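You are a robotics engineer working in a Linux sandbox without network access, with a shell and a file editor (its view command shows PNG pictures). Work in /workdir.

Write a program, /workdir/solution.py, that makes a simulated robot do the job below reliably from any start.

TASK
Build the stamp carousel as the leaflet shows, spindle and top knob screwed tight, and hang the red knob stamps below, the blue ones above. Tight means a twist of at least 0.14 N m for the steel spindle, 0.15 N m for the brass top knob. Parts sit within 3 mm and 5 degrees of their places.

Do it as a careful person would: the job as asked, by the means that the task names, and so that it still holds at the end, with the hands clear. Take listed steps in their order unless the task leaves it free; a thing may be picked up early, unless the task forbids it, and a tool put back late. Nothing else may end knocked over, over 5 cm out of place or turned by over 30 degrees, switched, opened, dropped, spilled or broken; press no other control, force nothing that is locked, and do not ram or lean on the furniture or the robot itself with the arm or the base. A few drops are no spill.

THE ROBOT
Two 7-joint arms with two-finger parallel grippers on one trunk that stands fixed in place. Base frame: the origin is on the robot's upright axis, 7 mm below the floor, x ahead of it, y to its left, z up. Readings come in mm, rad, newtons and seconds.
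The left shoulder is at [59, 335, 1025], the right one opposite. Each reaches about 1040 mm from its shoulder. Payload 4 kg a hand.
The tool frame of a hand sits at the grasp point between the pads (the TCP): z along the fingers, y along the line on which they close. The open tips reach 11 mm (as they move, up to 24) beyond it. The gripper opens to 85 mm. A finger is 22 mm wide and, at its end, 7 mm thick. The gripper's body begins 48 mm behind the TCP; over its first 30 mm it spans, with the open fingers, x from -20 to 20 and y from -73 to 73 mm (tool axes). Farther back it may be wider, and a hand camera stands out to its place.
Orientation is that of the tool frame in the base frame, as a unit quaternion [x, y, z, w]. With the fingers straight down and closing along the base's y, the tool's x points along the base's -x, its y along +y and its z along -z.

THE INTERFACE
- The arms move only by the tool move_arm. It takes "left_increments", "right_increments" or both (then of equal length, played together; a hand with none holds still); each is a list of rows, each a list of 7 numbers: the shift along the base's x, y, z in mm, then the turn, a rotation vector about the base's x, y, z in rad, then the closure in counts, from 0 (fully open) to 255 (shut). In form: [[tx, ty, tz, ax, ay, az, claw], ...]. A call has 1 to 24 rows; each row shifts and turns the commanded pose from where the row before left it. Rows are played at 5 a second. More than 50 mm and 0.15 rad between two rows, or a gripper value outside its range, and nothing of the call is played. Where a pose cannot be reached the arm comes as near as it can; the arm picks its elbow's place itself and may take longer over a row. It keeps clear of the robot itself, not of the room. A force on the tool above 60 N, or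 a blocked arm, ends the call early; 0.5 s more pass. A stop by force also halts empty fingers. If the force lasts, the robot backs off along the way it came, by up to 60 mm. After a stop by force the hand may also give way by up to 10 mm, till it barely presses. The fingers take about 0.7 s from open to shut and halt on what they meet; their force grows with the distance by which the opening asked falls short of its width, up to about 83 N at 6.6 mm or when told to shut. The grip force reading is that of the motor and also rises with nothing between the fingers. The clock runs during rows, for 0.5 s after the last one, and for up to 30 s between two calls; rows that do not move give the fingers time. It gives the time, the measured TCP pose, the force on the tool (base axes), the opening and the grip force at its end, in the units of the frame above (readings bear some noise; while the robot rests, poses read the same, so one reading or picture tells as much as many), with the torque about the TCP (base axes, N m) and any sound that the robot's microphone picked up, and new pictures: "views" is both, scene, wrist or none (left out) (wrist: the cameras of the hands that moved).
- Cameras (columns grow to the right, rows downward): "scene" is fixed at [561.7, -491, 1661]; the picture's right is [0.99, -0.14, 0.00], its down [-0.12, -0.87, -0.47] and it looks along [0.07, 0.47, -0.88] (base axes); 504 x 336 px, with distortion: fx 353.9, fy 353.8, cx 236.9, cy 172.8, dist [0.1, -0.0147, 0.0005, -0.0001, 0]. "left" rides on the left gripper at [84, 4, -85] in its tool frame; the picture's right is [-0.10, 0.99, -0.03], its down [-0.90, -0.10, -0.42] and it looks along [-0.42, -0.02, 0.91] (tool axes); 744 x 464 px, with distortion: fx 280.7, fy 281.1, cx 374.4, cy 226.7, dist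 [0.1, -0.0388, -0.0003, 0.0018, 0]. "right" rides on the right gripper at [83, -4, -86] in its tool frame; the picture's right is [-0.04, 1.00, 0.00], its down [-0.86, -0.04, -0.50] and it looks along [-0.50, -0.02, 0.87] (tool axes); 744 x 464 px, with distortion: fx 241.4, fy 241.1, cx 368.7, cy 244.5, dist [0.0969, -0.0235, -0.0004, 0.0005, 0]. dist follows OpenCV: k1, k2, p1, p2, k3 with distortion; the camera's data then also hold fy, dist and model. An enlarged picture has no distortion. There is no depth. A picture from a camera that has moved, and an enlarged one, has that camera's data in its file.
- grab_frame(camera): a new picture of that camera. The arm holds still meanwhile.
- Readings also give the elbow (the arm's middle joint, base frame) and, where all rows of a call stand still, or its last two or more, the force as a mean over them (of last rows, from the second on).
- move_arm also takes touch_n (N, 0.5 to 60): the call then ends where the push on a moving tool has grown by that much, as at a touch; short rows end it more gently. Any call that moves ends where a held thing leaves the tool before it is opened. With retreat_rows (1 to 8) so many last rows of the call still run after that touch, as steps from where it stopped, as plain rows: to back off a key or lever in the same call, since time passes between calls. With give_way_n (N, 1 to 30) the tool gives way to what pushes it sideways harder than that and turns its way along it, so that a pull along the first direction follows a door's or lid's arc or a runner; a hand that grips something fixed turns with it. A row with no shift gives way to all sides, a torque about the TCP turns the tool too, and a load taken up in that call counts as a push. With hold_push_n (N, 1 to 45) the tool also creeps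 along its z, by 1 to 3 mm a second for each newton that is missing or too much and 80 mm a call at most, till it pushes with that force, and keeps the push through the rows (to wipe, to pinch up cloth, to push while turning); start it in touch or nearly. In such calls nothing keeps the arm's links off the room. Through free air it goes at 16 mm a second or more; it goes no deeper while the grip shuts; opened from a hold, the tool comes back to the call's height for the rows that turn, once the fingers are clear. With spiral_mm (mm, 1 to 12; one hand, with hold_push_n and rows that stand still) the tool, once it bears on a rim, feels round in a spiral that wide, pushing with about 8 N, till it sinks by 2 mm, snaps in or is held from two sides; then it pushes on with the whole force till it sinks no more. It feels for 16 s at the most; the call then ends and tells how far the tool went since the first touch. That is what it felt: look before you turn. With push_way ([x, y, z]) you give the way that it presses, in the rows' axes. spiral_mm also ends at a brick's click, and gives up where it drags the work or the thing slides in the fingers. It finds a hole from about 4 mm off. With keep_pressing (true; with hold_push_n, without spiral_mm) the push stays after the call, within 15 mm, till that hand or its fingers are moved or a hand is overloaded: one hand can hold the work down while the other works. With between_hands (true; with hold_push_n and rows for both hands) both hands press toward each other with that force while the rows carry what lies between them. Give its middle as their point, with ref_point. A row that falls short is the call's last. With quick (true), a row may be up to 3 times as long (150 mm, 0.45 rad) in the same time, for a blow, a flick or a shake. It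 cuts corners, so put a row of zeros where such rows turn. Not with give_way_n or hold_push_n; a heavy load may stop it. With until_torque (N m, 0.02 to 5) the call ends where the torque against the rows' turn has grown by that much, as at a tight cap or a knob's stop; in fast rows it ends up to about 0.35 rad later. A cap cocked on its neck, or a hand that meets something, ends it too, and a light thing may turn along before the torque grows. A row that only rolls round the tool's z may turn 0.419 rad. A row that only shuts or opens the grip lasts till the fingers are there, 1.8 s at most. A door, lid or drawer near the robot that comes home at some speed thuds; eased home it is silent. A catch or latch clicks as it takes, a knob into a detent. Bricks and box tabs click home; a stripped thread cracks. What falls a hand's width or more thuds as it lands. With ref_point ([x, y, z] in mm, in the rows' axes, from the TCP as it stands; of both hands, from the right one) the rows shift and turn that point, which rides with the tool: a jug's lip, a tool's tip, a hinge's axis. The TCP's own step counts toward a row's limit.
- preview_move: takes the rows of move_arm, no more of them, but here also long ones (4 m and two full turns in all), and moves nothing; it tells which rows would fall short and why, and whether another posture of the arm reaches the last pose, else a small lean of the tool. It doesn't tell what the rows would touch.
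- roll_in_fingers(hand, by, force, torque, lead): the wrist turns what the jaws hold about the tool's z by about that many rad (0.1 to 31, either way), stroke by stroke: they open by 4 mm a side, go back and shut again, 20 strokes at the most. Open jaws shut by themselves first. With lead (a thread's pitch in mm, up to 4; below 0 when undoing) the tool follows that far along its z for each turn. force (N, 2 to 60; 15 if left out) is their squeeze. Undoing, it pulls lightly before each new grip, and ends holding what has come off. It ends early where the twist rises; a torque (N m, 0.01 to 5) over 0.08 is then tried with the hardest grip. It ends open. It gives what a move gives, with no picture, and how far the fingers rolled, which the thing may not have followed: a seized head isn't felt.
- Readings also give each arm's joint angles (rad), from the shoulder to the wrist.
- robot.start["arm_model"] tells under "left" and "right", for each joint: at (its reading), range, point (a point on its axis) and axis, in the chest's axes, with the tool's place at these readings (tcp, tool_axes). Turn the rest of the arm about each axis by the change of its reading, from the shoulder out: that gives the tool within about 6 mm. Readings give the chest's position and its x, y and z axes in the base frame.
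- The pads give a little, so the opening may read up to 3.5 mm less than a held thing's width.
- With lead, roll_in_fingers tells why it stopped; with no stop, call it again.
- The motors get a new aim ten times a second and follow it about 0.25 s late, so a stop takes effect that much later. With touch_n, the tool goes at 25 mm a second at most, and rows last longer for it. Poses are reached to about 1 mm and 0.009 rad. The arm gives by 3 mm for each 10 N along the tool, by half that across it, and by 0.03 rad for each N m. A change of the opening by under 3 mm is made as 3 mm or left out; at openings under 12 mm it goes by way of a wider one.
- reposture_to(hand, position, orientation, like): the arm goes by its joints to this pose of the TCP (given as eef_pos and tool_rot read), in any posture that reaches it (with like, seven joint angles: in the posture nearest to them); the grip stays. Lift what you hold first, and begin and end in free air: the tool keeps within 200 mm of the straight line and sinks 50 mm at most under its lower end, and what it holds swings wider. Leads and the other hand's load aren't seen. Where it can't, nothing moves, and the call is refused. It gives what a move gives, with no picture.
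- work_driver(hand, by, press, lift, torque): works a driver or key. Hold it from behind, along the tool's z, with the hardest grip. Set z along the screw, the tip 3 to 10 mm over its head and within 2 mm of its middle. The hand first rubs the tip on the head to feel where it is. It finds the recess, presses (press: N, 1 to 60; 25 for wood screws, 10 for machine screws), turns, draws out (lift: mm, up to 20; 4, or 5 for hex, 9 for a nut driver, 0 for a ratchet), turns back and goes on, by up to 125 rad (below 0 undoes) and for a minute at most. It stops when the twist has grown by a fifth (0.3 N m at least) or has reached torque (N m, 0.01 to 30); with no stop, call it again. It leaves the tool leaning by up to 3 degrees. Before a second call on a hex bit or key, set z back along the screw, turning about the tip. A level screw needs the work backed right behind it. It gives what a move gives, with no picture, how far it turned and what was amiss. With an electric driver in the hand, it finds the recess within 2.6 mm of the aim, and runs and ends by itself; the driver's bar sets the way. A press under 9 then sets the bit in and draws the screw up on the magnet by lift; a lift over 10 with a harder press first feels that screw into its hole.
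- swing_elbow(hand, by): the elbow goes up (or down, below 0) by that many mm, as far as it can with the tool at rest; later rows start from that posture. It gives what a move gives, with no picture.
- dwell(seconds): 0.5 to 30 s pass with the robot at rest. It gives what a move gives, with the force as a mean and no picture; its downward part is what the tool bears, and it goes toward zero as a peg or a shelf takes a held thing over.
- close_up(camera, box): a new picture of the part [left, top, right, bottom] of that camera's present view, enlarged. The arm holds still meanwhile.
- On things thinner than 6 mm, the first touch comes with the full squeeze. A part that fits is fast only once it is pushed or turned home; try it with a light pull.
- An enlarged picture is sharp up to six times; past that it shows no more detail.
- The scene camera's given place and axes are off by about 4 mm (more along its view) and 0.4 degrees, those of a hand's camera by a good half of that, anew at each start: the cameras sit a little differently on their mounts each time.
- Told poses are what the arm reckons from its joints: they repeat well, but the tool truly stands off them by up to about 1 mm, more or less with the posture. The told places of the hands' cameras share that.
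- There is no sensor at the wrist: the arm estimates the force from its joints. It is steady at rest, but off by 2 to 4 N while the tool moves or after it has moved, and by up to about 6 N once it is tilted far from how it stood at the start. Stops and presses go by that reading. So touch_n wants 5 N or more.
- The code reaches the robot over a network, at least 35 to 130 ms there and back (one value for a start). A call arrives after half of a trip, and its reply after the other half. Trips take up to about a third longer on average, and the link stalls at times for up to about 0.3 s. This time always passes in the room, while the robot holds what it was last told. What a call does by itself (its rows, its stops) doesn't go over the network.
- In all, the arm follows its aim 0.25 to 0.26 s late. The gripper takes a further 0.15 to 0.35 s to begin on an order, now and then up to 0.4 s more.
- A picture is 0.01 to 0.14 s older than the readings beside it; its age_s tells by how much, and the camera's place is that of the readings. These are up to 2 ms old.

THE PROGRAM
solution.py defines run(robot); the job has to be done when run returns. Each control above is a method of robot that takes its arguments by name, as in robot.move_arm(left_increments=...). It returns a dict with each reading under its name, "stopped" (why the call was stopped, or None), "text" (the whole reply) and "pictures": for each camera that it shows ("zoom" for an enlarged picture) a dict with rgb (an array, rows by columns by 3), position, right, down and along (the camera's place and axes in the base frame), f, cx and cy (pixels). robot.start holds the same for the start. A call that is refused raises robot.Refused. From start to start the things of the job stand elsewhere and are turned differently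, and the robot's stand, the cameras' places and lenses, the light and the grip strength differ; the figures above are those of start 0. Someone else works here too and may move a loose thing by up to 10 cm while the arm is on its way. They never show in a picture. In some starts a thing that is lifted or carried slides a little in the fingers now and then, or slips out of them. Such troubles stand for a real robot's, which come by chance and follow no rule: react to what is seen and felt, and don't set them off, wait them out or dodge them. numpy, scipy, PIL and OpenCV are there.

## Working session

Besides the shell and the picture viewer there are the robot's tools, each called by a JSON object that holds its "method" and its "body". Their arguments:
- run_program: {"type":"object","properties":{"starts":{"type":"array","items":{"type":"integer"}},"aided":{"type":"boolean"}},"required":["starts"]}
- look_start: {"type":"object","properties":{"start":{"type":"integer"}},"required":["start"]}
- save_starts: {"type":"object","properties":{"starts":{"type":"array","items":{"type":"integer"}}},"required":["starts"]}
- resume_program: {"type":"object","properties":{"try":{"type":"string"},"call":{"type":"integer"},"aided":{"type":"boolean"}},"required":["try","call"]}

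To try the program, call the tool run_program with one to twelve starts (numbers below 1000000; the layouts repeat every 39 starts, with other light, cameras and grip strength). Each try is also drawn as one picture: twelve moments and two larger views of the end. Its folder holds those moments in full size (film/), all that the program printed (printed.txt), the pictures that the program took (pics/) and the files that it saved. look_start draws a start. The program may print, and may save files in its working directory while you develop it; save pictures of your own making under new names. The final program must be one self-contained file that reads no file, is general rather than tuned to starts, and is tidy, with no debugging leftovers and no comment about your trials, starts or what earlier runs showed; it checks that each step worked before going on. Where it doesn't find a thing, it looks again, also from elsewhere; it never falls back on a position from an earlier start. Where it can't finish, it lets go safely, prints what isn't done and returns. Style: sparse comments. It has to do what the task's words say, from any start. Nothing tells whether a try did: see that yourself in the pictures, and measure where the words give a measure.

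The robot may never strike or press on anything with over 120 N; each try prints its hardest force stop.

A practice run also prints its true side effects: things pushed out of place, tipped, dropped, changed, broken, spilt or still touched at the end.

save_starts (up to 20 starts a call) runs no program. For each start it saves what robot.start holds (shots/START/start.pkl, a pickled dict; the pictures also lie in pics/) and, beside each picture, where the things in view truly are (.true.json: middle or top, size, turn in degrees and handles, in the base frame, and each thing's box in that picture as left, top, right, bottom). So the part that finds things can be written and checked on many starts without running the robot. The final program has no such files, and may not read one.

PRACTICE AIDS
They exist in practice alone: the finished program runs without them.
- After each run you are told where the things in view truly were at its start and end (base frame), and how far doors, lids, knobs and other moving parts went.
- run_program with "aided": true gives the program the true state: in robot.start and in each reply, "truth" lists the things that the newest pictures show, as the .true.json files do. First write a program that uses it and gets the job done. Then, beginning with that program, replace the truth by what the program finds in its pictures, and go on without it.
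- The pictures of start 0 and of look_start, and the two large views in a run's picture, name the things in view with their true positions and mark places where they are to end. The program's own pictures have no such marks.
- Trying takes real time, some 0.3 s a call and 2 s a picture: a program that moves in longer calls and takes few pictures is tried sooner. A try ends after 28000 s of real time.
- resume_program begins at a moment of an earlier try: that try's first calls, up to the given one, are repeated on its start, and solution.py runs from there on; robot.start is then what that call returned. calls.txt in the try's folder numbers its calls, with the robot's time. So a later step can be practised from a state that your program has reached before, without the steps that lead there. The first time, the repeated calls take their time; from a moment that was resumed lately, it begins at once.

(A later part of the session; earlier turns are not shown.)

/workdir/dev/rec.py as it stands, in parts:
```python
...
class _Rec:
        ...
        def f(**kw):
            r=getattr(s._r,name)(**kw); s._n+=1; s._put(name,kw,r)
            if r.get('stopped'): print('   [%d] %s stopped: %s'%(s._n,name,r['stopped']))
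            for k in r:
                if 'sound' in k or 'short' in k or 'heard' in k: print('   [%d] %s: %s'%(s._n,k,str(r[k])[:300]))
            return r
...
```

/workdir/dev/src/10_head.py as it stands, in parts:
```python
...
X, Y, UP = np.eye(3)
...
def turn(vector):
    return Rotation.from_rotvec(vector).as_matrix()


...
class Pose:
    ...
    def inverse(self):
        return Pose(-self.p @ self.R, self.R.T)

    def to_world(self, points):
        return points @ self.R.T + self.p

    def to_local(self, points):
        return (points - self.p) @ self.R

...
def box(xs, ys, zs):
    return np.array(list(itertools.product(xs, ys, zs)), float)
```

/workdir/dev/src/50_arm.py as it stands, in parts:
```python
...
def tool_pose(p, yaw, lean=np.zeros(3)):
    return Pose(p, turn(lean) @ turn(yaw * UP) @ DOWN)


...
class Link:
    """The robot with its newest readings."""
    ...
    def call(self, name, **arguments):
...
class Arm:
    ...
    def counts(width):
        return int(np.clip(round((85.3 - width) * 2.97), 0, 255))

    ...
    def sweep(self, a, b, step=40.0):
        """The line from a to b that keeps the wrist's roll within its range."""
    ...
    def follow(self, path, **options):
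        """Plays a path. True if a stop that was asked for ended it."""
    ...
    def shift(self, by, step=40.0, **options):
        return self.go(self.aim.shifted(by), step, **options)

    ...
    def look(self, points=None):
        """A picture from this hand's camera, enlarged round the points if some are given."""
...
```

```bash
cd /workdir && ls && ls dev dev/src runs && cat dev/src/10_head.py dev/src/50_arm.py
```

```text
dev
my
pics
runs
shots
solution.py
start0
dev:
base0.py
mont.py
rec.py
rect.py
src
tile.py
truth.py
x_survey.py

dev/src:
10_head.py
50_arm.py

runs:
003_start1
004_start1
005_start1
006_start1
007_start1
008_start0
008_start14
008_start17
"""Builds the stamp carousel in the leaflet's order and hangs the stamps on it.

Units: mm, rad, N. The parts are found by fitting their outlines to the hand cameras' pictures.
"""
import itertools

import cv2
import numpy as np
from scipy.spatial.transform import Rotation

X, Y, UP = np.eye(3)
DOWN = np.diag([-1.0, 1.0, -1.0])
DEG = np.pi / 180


class Trouble(Exception):
    """A step did not work and may be tried again."""


class Slipped(Trouble):
    """The held part has left the fingers."""


class OutOfReach(Trouble):
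    """The arm cannot go that way."""


# ---------------------------------------------------------------- geometry

def norm(v):
    return np.linalg.norm(v, axis=-1)


def unit(v):
    return v / np.maximum(norm(v), 1e-9)[..., None]


def dot(a, b):
    return (a * b).sum(-1)


def wrap(angle, period=2 * np.pi):
    return (angle + period / 2) % period - period / 2


def heading(angle):
    return np.stack([np.cos(angle), np.sin(angle), np.zeros_like(angle, float)], -1)


def bearing(v):
    return np.arctan2(v[..., 1], v[..., 0])


def turn(vector):
    return Rotation.from_rotvec(vector).as_matrix()


def turn_vector(matrix):
    return Rotation.from_matrix(matrix).as_rotvec()


def swing(a, b):
    """The shortest turn that takes the direction a to b."""
    across = np.cross(a, b)
    return unit(across + 1e-9 * X) * np.arctan2(norm(across), a @ b)


class Pose:
    def __init__(self, p, R=np.eye(3)):
        self.p, self.R = np.array(p, float), np.array(R, float)

    def __matmul__(self, other):
        return Pose(self.p + self.R @ other.p, self.R @ other.R)

    @property
    def axis(self):
        return self.R[:, 2]

    @property
    def tilt(self):
        return np.arccos(np.clip(self.R[2, 2], -1, 1))

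    def inverse(self):
        return Pose(-self.p @ self.R, self.R.T)

    def to_world(self, points):
        return points @ self.R.T + self.p

    def to_local(self, points):
        return (points - self.p) @ self.R

    def shifted(self, by):
        return Pose(self.p + by, self.R)

    def turned(self, vector, about=None):
        about = self.p if about is None else about
        R = turn(vector)
        return Pose(about + R @ (self.p - about), R @ self.R)


def box(xs, ys, zs):
    return np.array(list(itertools.product(xs, ys, zs)), float)


# ---------------------------------------------------------------- arms

def tool_pose(p, yaw, lean=np.zeros(3)):
    return Pose(p, turn(lean) @ turn(yaw * UP) @ DOWN)


def yaw_and_lean(pose):
    lean = swing(-UP, pose.axis)
    return bearing(-(turn(-lean) @ pose.R)[:, 0]), lean


def line(a, b, step=40.0, spin=0):
    """Poses from a to b; spin adds whole turns about the upright."""
    (yaw_a, lean_a), (yaw_b, lean_b) = yaw_and_lean(a), yaw_and_lean(b)
    yaw, lean = wrap(yaw_b - yaw_a) + 2 * np.pi * spin, lean_b - lean_a
    count = int(max(norm(b.p - a.p) / step, (abs(yaw) + norm(lean)) / 0.145)) + 1
    return [tool_pose(a.p + t * (b.p - a.p), yaw_a + t * yaw, lean_a + t * lean)
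            for t in np.arange(1, count + 1) / count]


class Link:
    """The robot with its newest readings."""

    def __init__(self, robot):
        self.robot, self.now = robot, dict(robot.start)

    def call(self, name, **arguments):
        try:
            reply = getattr(self.robot, name)(**arguments)
        except self.robot.Refused as refusal:
            raise OutOfReach(f"{name} was refused: {refusal}") from None
        self.now.update(reply)
        return reply


class Arm:
    def __init__(self, link, side):
        self.link, self.side = link, side
        self.sign = 1 if side == "left" else -1
        model = link.now["arm_model"][side]
        joints = np.array(model["point"])
        self.shoulder = joints[1] + link.now["chest position"]
        self.upper, self.fore = norm(joints[3] - joints[1]), norm(joints[5] - joints[3])
        self.hand = norm(joints[5] - model["tcp"])
        self.aim = self.pose
        self.claw = self.counts(self.width)
        self.mount = np.zeros(6)
        self.held = None
        self.lens = View(link.now["pictures"][side], self)

    def reading(self, name):
        return np.array(self.link.now[f"{self.side}_{name}"], float)

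    @property
    def pose(self):
        return Pose(self.reading("eef_pos"), Rotation.from_quat(self.reading("tool_rot")).as_matrix())

    @property
    def width(self):
        return float(self.reading("grip_width"))

    @staticmethod
    def counts(width):
        return int(np.clip(round((85.3 - width) * 2.97), 0, 255))

    def posture(self, pose):
        """Stretch, wrist bend and wrist roll at a pose, with the elbow up and a little out."""
        out = pose.p - self.hand * pose.axis - self.shoulder
        stretch = norm(out)
        out = out / stretch
        along = min((self.upper ** 2 - self.fore ** 2 + stretch ** 2) / (2 * stretch), self.upper)
        side = unit(np.array([-out[1], out[0], 0.0]))
        raised = 0.94 * unit(UP - out * out[2]) + 0.34 * self.sign * side
        fore = unit((stretch - along) * out - np.sqrt(self.upper ** 2 - along ** 2) * raised)
        x, y, z = fore @ pose.R
        bend = np.arccos(np.clip(z, -1, 1)) * np.sign((fore - z * pose.axis) @ (out + 0.5 * UP))
        return stretch, bend, np.arctan2(-y, x)

    def strain(self, pose):
        """Zero in an easy posture, one at a joint's end."""
        stretch, bend, roll = self.posture(pose)
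        return max(0.0, (stretch - 660) / 62, (320 - stretch) / 60, (0.7 - bend) / 0.45,
                   (bend - 1.6) / 0.36, (abs(roll) - 2.0) / 0.7)

    def sweep(self, a, b, step=40.0):
        """The line from a to b that keeps the wrist's roll within its range."""
        def roughness(path):
            rolls = np.unwrap([self.posture(pose)[2] for pose in [a] + path[::3] + [b]])
            if a is self.aim:
                rolls += 2 * np.pi * round((self.sign * self.reading("joint angles")[6] - rolls[0]) / (2 * np.pi))
            return abs(rolls[-1])
        return min((line(a, b, step, spin) for spin in (0, -1, 1)), key=roughness)

    def rows(self, path):
        return [[*map(float, b.p - a.p), *map(float, turn_vector(b.R @ a.R.T)), self.claw]
                for a, b in zip([self.aim] + path, path)]

    def can_follow(self, path):
        every = -(-len(path) // 23)
        rows = self.rows(path[every - 1:-1:every] + path[-1:])
        reply = self.link.call("preview_move", **{f"{self.side}_increments": rows})
        return f"{self.side} hand would fall short" not in reply

    def follow(self, path, **options):
        """Plays a path. True if a stop that was asked for ended it."""
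        for i in range(0, len(path), 24):
            piece = path[i:i + 24]
            reply = self.link.call("move_arm", **{f"{self.side}_increments": self.rows(piece)}, **options)
            why = reply["stopped"]
            if why:
                self.aim = self.pose if "measured" in why else Pose(self.pose.p, piece[-1].R)
                if "left the tool" in why:
                    raise Slipped("the part left the fingers")
                if "asked" in why:
                    return True
                self.aim = self.pose
                raise Trouble(why)
            self.aim = piece[-1]
        if "hold_push_n" in options:
            self.aim = self.aim.shifted(self.aim.axis * ((self.pose.p - self.aim.p) @ self.aim.axis))
        if norm(self.pose.p - self.aim.p) > 12:
            self.aim = self.pose
            raise OutOfReach("the arm fell short")
        return False

    def go(self, pose, step=40.0, **options):
        return self.follow(line(self.aim, pose, step) + [pose], **options)

    def shift(self, by, step=40.0, **options):
        return self.go(self.aim.shifted(by), step, **options)

    def grip(self, width):
        self.claw = self.counts(width)
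        self.follow([self.aim] * 2)

    def look(self, points=None):
        """A picture from this hand's camera, enlarged round the points if some are given."""
        if points is not None:
            pixels = self.lens.moved_to(self.pose).project(points)
            size = np.array(self.lens.size, float)
            low, high = np.maximum(pixels.min(0), 0), np.minimum(pixels.max(0), size)
            part = max(((high - low) / size).max(), 1 / 6)
            if part < 0.85:
                corner = np.clip((low + high - part * size) / 2, 0, (1 - part) * size)
                frame = [int(v) for v in (*corner, *(corner + part * size))]
                return View(self.link.call("close_up", camera=self.side, box=frame)["pictures"]["zoom"], self)
        return View(self.link.call("grab_frame", camera=self.side)["pictures"][self.side], self)
```

```bash
cd /workdir && cat dev/x_survey.py dev/rec.py dev/rect.py dev/truth.py dev/tile.py
```

```text
class View:
    def __init__(s,p,arm): pass
def run(robot):
    link=Link(robot); arms=[Arm(link,'left'),Arm(link,'right')]
    def travel(arm,pose):
        path=arm.sweep(arm.aim,pose,45)
        ok=arm.can_follow(path)
        arm.follow(path+[pose]*2)
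        print(arm.side,ok,pose.p,arm.pose.p,np.round(arm.posture(pose),2),arm.reading('joint angles'),arm.reading('elbow'))
    def home(arm): return tool_pose([400,arm.sign*420,1070],arm.sign*2.0)
    for arm in arms:
        arm.shift(UP*max(0,1050-arm.aim.p[2]))
    travel(arms[1],home(arms[1]))
    for arm in arms:
        for i,(x,y,yaw,lean) in enumerate([(440,300,1.57,0),(530,140,1.57,0),(450,-10,1.57,0),(560,80,3.0,.3),(370,150,3.14,.05),(570,310,3.3,.3),(490,330,4.6,0)]):
            arm.claw=arm.counts(85.3 if i==6 else 3)
            travel(arm,tool_pose([x,arm.sign*y,1030],arm.sign*yaw,-lean*Y))
            arm.look()
        travel(arm,home(arm))


# ---- dev recorder
import pickle as _pk
class _Rec:
    def __init__(s,robot):
        s._r=robot; s.Refused=robot.Refused; s.start=robot.start; s._f=open('log.pkl','wb'); s._n=0; s._put('start',{},robot.start)
    def _put(s,name,kw,r):
        r=dict(r); r['pictures']={c:{**p,'rgb':cv2.imencode('.png',p['rgb'],[cv2.IMWRITE_PNG_COMPRESSION,1])[1]} for c,p in r.get('pictures',{}).items()}
        _pk.dump((name,kw,r),s._f); s._f.flush()
    def __getattr__(s,name):
        def f(**kw):
            r=getattr(s._r,name)(**kw); s._n+=1; s._put(name,kw,r)
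            if r.get('stopped'): print('   [%d] %s stopped: %s'%(s._n,name,r['stopped']))
            for k in r:
                if 'sound' in k or 'short' in k or 'heard' in k: print('   [%d] %s: %s'%(s._n,k,str(r[k])[:300]))
            return r
        return f
_run=run
def run(robot):
    _run(_Rec(robot))
import numpy as np,cv2,pickle
from scipy.spatial.transform import Rotation as Rot
def proj(pic,P):
    d=np.asarray(P,float)-pic['position']
    z=d@pic['along'];x=d@pic['right']/z; y=d@pic['down']/z
    k=pic.get('dist',np.zeros(5)); r2=x*x+y*y; g=1+k[0]*r2+k[1]*r2*r2
    xd=x*g+2*k[2]*x*y+k[3]*(r2+2*x*x); yd=y*g+k[2]*(r2+2*y*y)+2*k[3]*x*y
    return np.stack([pic['cx']+pic['f']*xd,pic['cy']+pic.get('fy',pic['f'])*yd],-1)
def plane(pic,o,ex,ey,xr,yr,k=4,grid=10,gamma=0.7):
    xs=np.arange(xr[0]*k,xr[1]*k)/k; ys=np.arange(yr[1]*k,yr[0]*k,-1)/k
    P=np.array(o,float)+xs[None,:,None]*np.array(ex)+ys[:,None,None]*np.array(ey)
    uv=proj(pic,P).astype(np.float32)
    im=cv2.remap(np.ascontiguousarray(pic['rgb'][:,:,::-1]),uv[...,0],uv[...,1],cv2.INTER_CUBIC)
    im=(255*(im/255.)**gamma).astype(np.uint8)
    ov=im.copy()
    for x in range(int(np.ceil(xr[0]/grid))*grid,xr[1],grid):
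        u=int((x-xr[0])*k); cv2.line(ov,(u,0),(u,im.shape[0]),(0,255,255),1)
    for y in range(int(np.ceil(yr[0]/grid))*grid,yr[1],grid):
        v=int((yr[1]-y)*k); cv2.line(ov,(0,v),(im.shape[1],v),(0,255,255),1)
    im=cv2.addWeighted(im,.75,ov,.25,0)
    for x in range(int(np.ceil(xr[0]/grid))*grid,xr[1],grid):
        u=int((x-xr[0])*k); cv2.putText(im,str(x),(u-10,10),0,.35,(0,0,255),1)
    for y in range(int(np.ceil(yr[0]/grid))*grid,yr[1],grid):
        v=int((yr[1]-y)*k); cv2.putText(im,str(y),(0,v+4),0,.35,(0,0,255),1)
    return im
L=lambda f: pickle.load(open(f,'rb'))
import json,pickle,numpy as np
def things(s):
    out=[]
    for c in ('scene','left','right'):
        for t in json.load(open(f'/workdir/shots/{s}/pics/000_{c}.true.json'))['things']:
            if not any(o['name']==t['name'] and o.get('centre')==t.get('centre') for o in out): out.append(t)
    return out
if __name__=='__main__':
    from collections import defaultdict
    D=defaultdict(list)
    for s in range(40):
        T=things(s)
        d=pickle.load(open(f'/workdir/shots/{s}/start.pkl','rb'))
        print(s,len(T),[ (t['name'],t['tilt']) for t in T if t.get('tilt')],d['left_eef_pos'],d['right_eef_pos'],d['pictures']['left']['f'],d['pictures']['right']['f'],d['pictures']['left']['rgb'].shape)
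        for t in T: D[t['name']].append(t['centre']+t['size']+t['foot_top_z'])
    for k,v in D.items():
        v=np.array(v);print(k,len(v),v.min(0),v.max(0))
import sys,cv2,numpy as np
# tile.py out ncol [rot] [scale=] files...
a=sys.argv[1:]; out=a[0]; n=int(a[1]); a=a[2:]
rot=False; sc=1
while a and (a[0]=='rot' or a[0].startswith('scale=')):
    if a[0]=='rot': rot=True
    else: sc=float(a[0][6:])
    a=a[1:]
W,H=int(744*sc),int(464*sc)
ims=[]
for f in a:
    im=cv2.imread(f)
    if rot: im=im[::-1,::-1]
    k=min(W/im.shape[1],H/im.shape[0]); im=cv2.resize(im,None,fx=k,fy=k,interpolation=cv2.INTER_AREA if k<1 else cv2.INTER_CUBIC)
    c=np.zeros((H,W,3),np.uint8); c[:im.shape[0],:im.shape[1]]=im[:H,:W]
    cv2.putText(c,f.split('/')[-1][:-4],(4,16),0,0.5,(0,255,255),1); ims.append(c)
while len(ims)%n: ims.append(np.zeros_like(ims[0]))
cv2.imwrite(out,np.vstack([np.hstack(ims[i:i+n]) for i in range(0,len(ims),n)]))
```

```bash
cd /workdir && ls runs/008_start0 runs/008_start0/pics && python3 dev/tile.py my/sv0a.png 3 scale=0.85 $(ls runs/008_start0/pics/*left.png | tail -7) runs/008_start0/pics/000_scene.png
```

```text
runs/008_start0:
calls.txt
film
film.png
log.pkl
pics
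printed.txt
solution.py

runs/008_start0/pics:
000_left.json
000_left.png
000_right.json
000_right.png
000_scene.json
000_scene.png
008_left.json
008_left.png
012_left.json
012_left.png
015_left.json
015_left.png
019_left.json
019_left.png
022_left.json
022_left.png
025_left.json
025_left.png
029_left.json
029_left.png
035_right.json
035_right.png
038_right.json
038_right.png
041_right.json
041_right.png
045_right.json
045_right.png
048_right.json
048_right.png
051_right.json
051_right.png
055_right.json
055_right.png
```

View /workdir/my/sv0a.png

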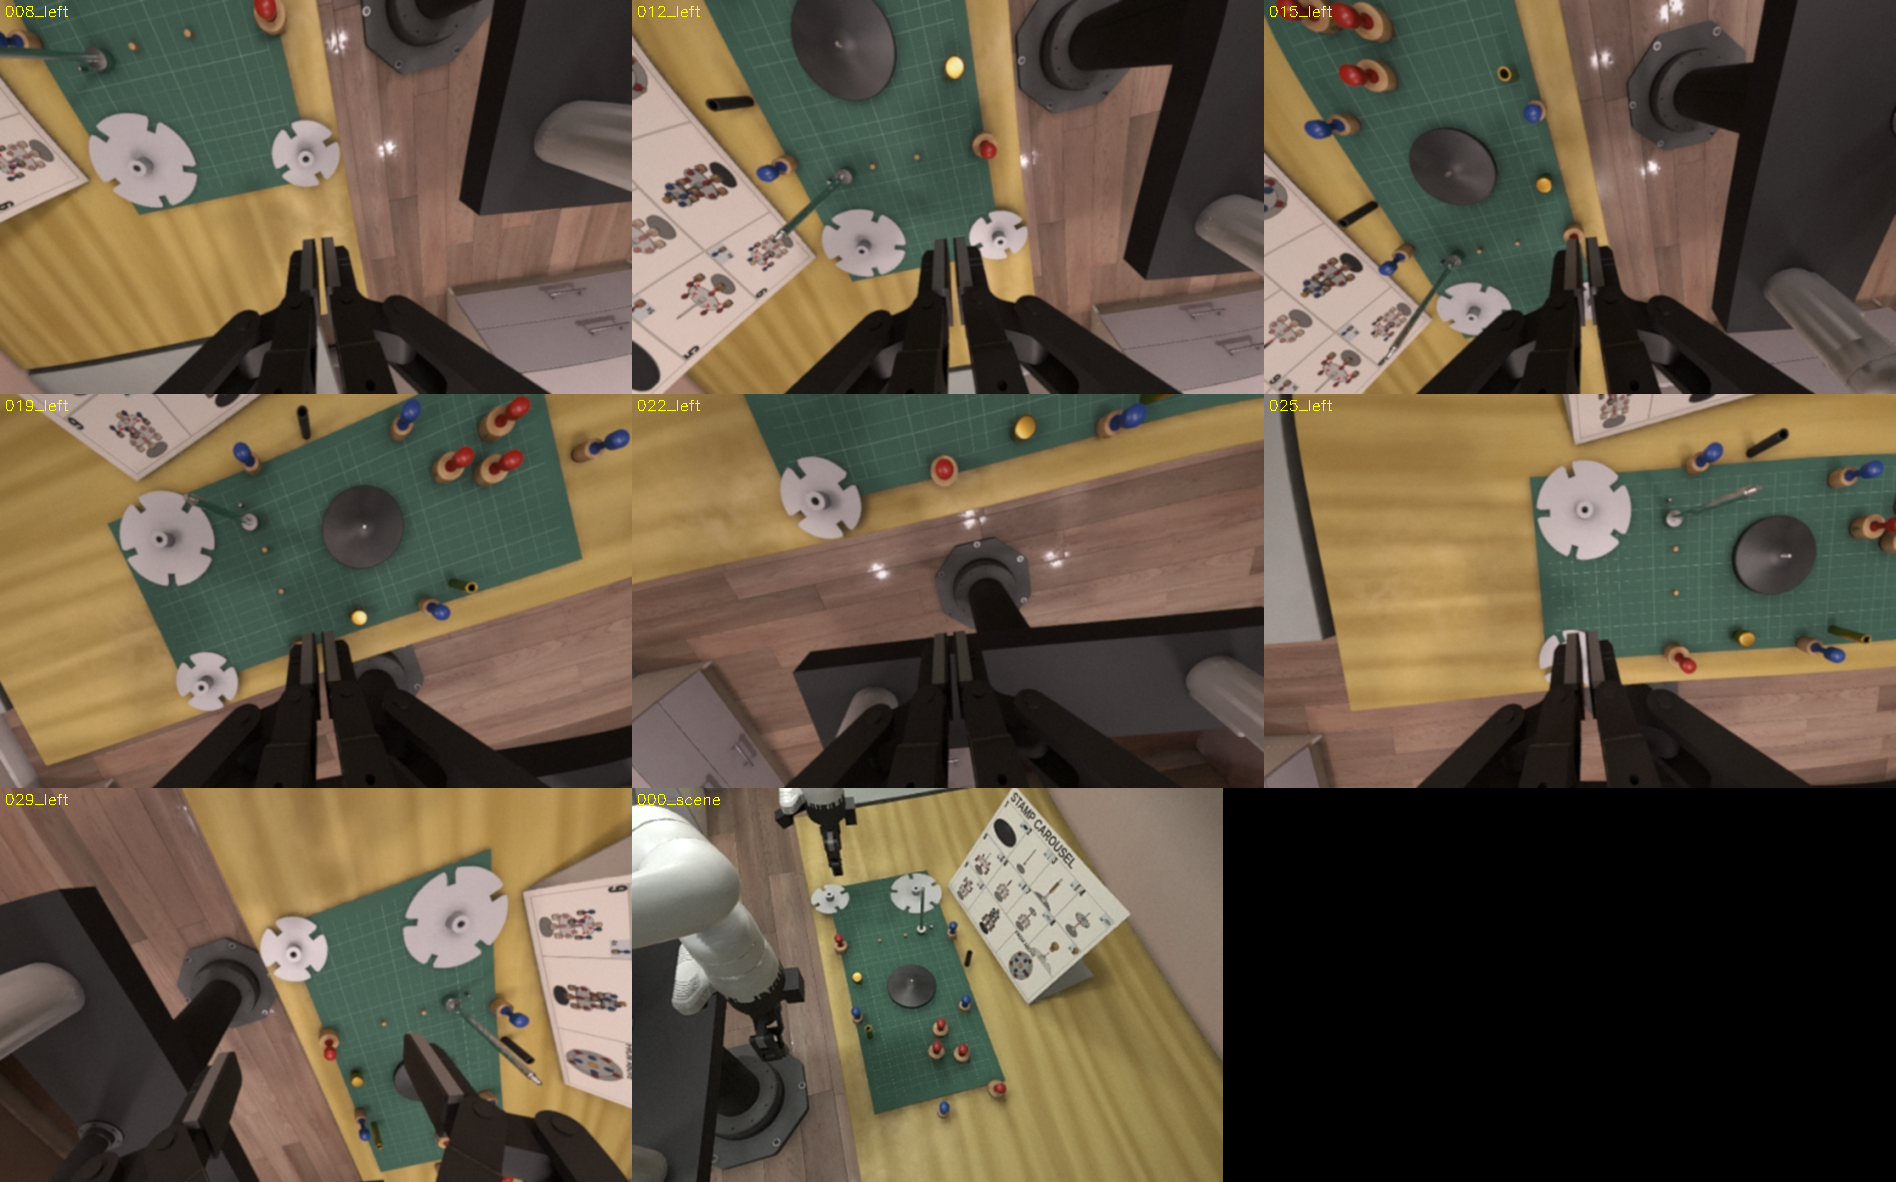

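```bash
cd /workdir && cat > dev/logs.py <<'E'
import pickle,cv2,glob
def load(f):
    if not f.endswith('.pkl'): f=sorted(glob.glob(f'/workdir/runs/{f}*/log.pkl'))[-1]
    out=[]
    with open(f,'rb') as h:
        while True:
            try: n,k,r=pickle.load(h)
            except Exception: break
            out.append((n,k,r))
    return out
def pics(r): return {c:{**p,'rgb':cv2.imdecode(p['rgb'],1)} for c,p in r['pictures'].items()}
E
python3 - <<'E'
import sys; sys.path.insert(0,'dev')
from logs import *
import numpy as np
L=load('008_start17')
for n,k,r in L[:10]:
    if r['pictures']:
        print(n,k,[x for x in r]); 
        for c,p in r['pictures'].items(): print(c,{a:b for a,b in p.items() if a!='rgb'})
        print(r['truth'] if n!='start' else '')
        print(r.get('left_tool_rot'))
F=[];A=[]
for s in range(40):
    d=pickle.load(open(f'shots/{s}/start.pkl','rb'))
    for c in('left','right'):
        p=d['pictures'][c];F.append(p['f']);A.append(np.degrees(np.arccos(-p['along'][2])))
print(min(F),max(F),min(A),max(A))
E
```

```text
start {} ['stopped', 'text', 'time_s', 'left_eef_pos', 'left_tool_rot', 'left_ft_force', 'left_torque', 'left_grip_width', 'left_gripper_force', 'left_joint angles', 'left_elbow', 'right_eef_pos', 'right_tool_rot', 'right_ft_force', 'right_torque', 'right_grip_width', 'right_gripper_force', 'right_joint angles', 'right_elbow', 'chest position', 'chest axes', 'truth', 'pictures', 'arm_model']
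scene {'position': array([ 152.7,  703.2, 1358.4]), 'right': array([-0.8836, -0.4683,  0.    ]), 'down': array([-0.2788,  0.526 , -0.8035]), 'along': array([ 0.3763, -0.7099, -0.5953]), 'f': 369.9, 'cx': 263.5, 'cy': 157.9, 'fy': 369.2, 'dist': array([ 0.0754, -0.0208,  0.0009,  0.0011,  0.    ]), 'model': 'radial', 'age_s': 0.12}
right {'position': array([ 384.8, -290.7, 1137.8]), 'right': array([-0.1082,  0.9938,  0.0255]), 'down': array([0.8915, 0.0856, 0.4447]), 'along': array([ 0.4399,  0.0708, -0.8953]), 'f': 275.3, 'cx': 386.8, 'cy': 220.9, 'fy': 274.9, 'dist': array([ 0.1   ,  0.0056, -0.0006, -0.0018,  0.    ]), 'model': 'radial', 'age_s': 0.103}
left {'position': array([ 381.9,   56. , 1087. ]), 'right': array([0.0866, 0.9959, 0.0278]), 'down': array([ 0.9079, -0.0903,  0.4094]), 'along': array([ 0.4102, -0.0102, -0.912 ]), 'f': 290.0, 'cx': 359.7, 'cy': 234.8, 'fy': 289.4, 'dist': array([ 0.0966, -0.0376,  0.0009, -0.001 ,  0.    ]), 'model': 'radial', 'age_s': 0.106}

[0.0, 1.0, 0.0, 0.0]
grab_frame {'camera': 'left'} ['stopped', 'text', 'taken', 'truth', 'pictures']
left {'position': array([ 436.4,  225.3, 1111.2]), 'right': array([-0.9961,  0.0856,  0.0246]), 'down': array([0.0881, 0.9087, 0.4081]), 'along': array([ 0.0126,  0.4086, -0.9126]), 'f': 290.0, 'cx': 359.7, 'cy': 234.8, 'fy': 289.4, 'dist': array([ 0.0966, -0.0376,  0.0009, -0.001 ,  0.    ]), 'model': 'radial', 'age_s': 0.092}
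[{'name': 'iron carousel foot', 'centre': [551.0, 13.0, 756.0], 'size': [129.0, 129.0, 35.0], 'yaw': -93.0, 'tilt': 0, 'foot_top_z': [739.0, 774.0]}, {'name': 'brass spacer tube', 'centre': [621.0, 143.0, 764.0], 'size': [16.0, 16.0, 51.0], 'yaw': 40.0, 'tilt': 0, 'foot_top_z': [739.0, 790.0]}, {'name': 'large slotted wheel', 'centre': [526.0, 257.0, 750.0], 'size': [152.0, 152.0, 23.0], 'yaw': 38.0, 'tilt': 0, 'foot_top_z': [739.0, 762.0]}, {'name': 'red knob stamp', 'centre': [440.0, -350.0, 770.0], 'size': [37.0, 37.0, 62.0], 'yaw': -147.0, 'tilt': 0, 'foot_top_z': [739.0, 800.0]}, {'name': 'red knob stamp', 'centre': [694.0, -257.0, 766.0], 'size': [37.0, 37.0, 62.0], 'yaw': 89.0, 'tilt': 16, 'foot_top_z': [730.0, 801.0]}, {'name': 'red knob stamp', 'centre': [647.0, -74.0, 770.0], 'size': [37.0, 37.0, 62.0], 'yaw': 107.0, 'tilt': 0, 'foot_top_z': [739.0, 800.0]}, {'name': 'red knob stamp', 'centre': [590.0, -331.0, 770.0], 'size': [37.0, 37.0, 62.0], 'yaw': 115.0, 'tilt': 0, 'foot_top_z': [739.0, 800.0]}, {'name': 'red knob stamp', 'centre': [375.0, -308.0, 770.0], 'size': [37.0, 37.0, 62.0], 'yaw': -112.0, 'tilt': 0, 'foot_top_z': [739.0, 800.0]}, {'name': 'black spacer tube', 'centre': [408.0, 35.0, 769.0], 'size': [16.0, 16.0, 61.0], 'yaw': -141.0, 'tilt': 0, 'foot_top_z': [739.0, 799.0]}, {'name': 'small slotted wheel', 'centre': [327.0, 249.0, 750.0], 'size': [108.0, 108.0, 23.0], 'yaw': 74.0, 'tilt': 0, 'foot_top_z': [739.0, 762.0]}, {'name': 'blue knob stamp', 'centre': [349.0, -11.0, 770.0], 'size': [27.0, 27.0, 62.0], 'yaw': 109.0, 'tilt': 0, 'foot_top_z': [739.0, 800.0]}, {'name': 'blue knob stamp', 'centre': [394.0, -92.0, 770.0], 'size': [27.0, 27.0, 62.0], 'yaw': 8.0, 'tilt': 0, 'foot_top_z': [739.0, 800.0]}, {'name': 'blue knob stamp', 'centre': [443.0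, -27.0, 770.0], 'size': [27.0, 27.0, 62.0], 'yaw': -91.0, 'tilt': 0, 'foot_top_z': [739.0, 800.0]}, {'name': 'blue knob stamp', 'centre': [582.0, -85.0, 770.0], 'size': [27.0, 27.0, 62.0], 'yaw': 85.0, 'tilt': 0, 'foot_top_z': [739.0, 800.0]}, {'name': 'steel spindle', 'centre': [597.0, 98.0, 832.0], 'size': [25.0, 25.0, 187.0], 'yaw': -28.0, 'tilt': 0, 'foot_top_z': [739.0, 926.0]}, {'name': 'brass top knob', 'centre': [342.0, -187.0, 743.0], 'size': [27.0, 27.0, 25.0], 'yaw': -81.0, 'tilt': 71, 'foot_top_z': [724.0, 762.0]}]
None
226.2 306.7 21.076676833932673 30.503291748716187
```

```bash
cd /workdir && cat > dev/src/20_view.py <<'E'
# ---------------------------------------------------------------- pictures

class View:
    """A picture from a hand's camera, placed by that arm's present estimate of the camera's mount."""

    def __init__(self, picture, arm):
        self.arm, self.rgb, self.gap = arm, picture["rgb"], arm.width
        self.size = self.rgb.shape[1::-1]
        self.focus = np.array([picture["f"], picture.get("fy", picture["f"])])
        self.middle = np.array([picture["cx"], picture["cy"]])
        self.dist = picture.get("dist", np.zeros(5))
        axes = np.column_stack([picture[key] for key in ("right", "down", "along")])
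        self.told = Pose(picture["position"], Rotation.from_matrix(axes).as_matrix())

    @property
    def pose(self):
        return self.told @ Pose(self.arm.mount[:3], turn(self.arm.mount[3:]))

    @property
    def tool(self):
        return self.told @ self.arm.bracket.inverse()

    def moved_to(self, tool):
        view = copy.copy(self)
        view.told = tool @ self.arm.bracket
        return view

    def project(self, points):
        local = self.pose.to_local(points)
        x, y = np.moveaxis(local[..., :2] / np.maximum(local[..., 2:], 1.0), -1, 0)
        k1, k2, p1, p2 = self.dist[:4]
        r2 = np.minimum(x * x + y * y, 3.2)
        gain = 1 + k1 * r2 + k2 * r2 * r2 + 2 * np.clip(p1 * y + p2 * x, -0.01, 0.01)
        return np.stack([x * gain + p2 * r2, y * gain + p1 * r2], -1) * self.focus + self.middle

    def shows(self, points, margin=3):
        """Which points lie in the picture and not behind the camera's own hand."""
        pixels = self.project(points)
        inside = ((pixels > margin) & (pixels < np.subtract(self.size, margin + 1))).all(-1)
        return inside & ~behind_hand(self.tool.to_local(points), self.arm.bracket.p, self.gap)

    @functools.cached_property
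    def tones(self):
        return cv2.GaussianBlur(np.sqrt(self.rgb.astype(np.float32) + 12), (0, 0), 0.6)


def sample(image, pixels):
    pixels = pixels.astype(np.float32)
    return cv2.remap(image, pixels[..., 0], pixels[..., 1], cv2.INTER_LINEAR, borderMode=cv2.BORDER_REPLICATE)


E
sed -i 's/^import itertools/import copy\nimport functools\nimport itertools/' dev/src/10_head.py
python3 - <<'E'
f='/workdir/dev/src/50_arm.py'
s=open(f).read()
s=s.replace('''        self.lens = View(link.now["pictures"][side], self)
''','''        self.lens = View(link.now["pictures"][side], self)
        self.bracket = self.pose.inverse() @ self.lens.told
''')
open(f,'w').write(s)
E
cat > dev/x_survey.py <<'E'
def run(robot):
    link=Link(robot); arms=[Arm(link,'left'),Arm(link,'right')]
    def travel(arm,pose):
        path=arm.sweep(arm.aim,pose,45)
        arm.follow(path+[pose]*2)
    def home(arm): return tool_pose([400,arm.sign*420,1070],arm.sign*3.14)
    for arm in arms:
        arm.shift(UP*max(0,1050-arm.aim.p[2]))
    travel(arms[1],home(arms[1]))
    for arm in arms:
        for i,(x,y,yaw,lean) in enumerate([(500,110,1.57,0),(580,80,3.14,.3),(430,170,3.14,.25),(580,320,3.14,.3),(490,330,4.6,0)]):
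            if i in (0,4): arm.claw=0
            else: arm.claw=arm.counts(13)
            travel(arm,tool_pose([x,arm.sign*y,1030],arm.sign*yaw,-lean*Y))
            arm.look()
            if i in (0,4): arm.look(arm.pose.to_world(box([-16,16],[-58,58],[-20,18])))
        travel(arm,home(arm))
    link.call('grab_frame',camera='scene')
E
cat dev/src/10_head.py dev/src/20_view.py dev/src/50_arm.py dev/x_survey.py dev/rec.py > solution.py
```

```text
(no output)
```

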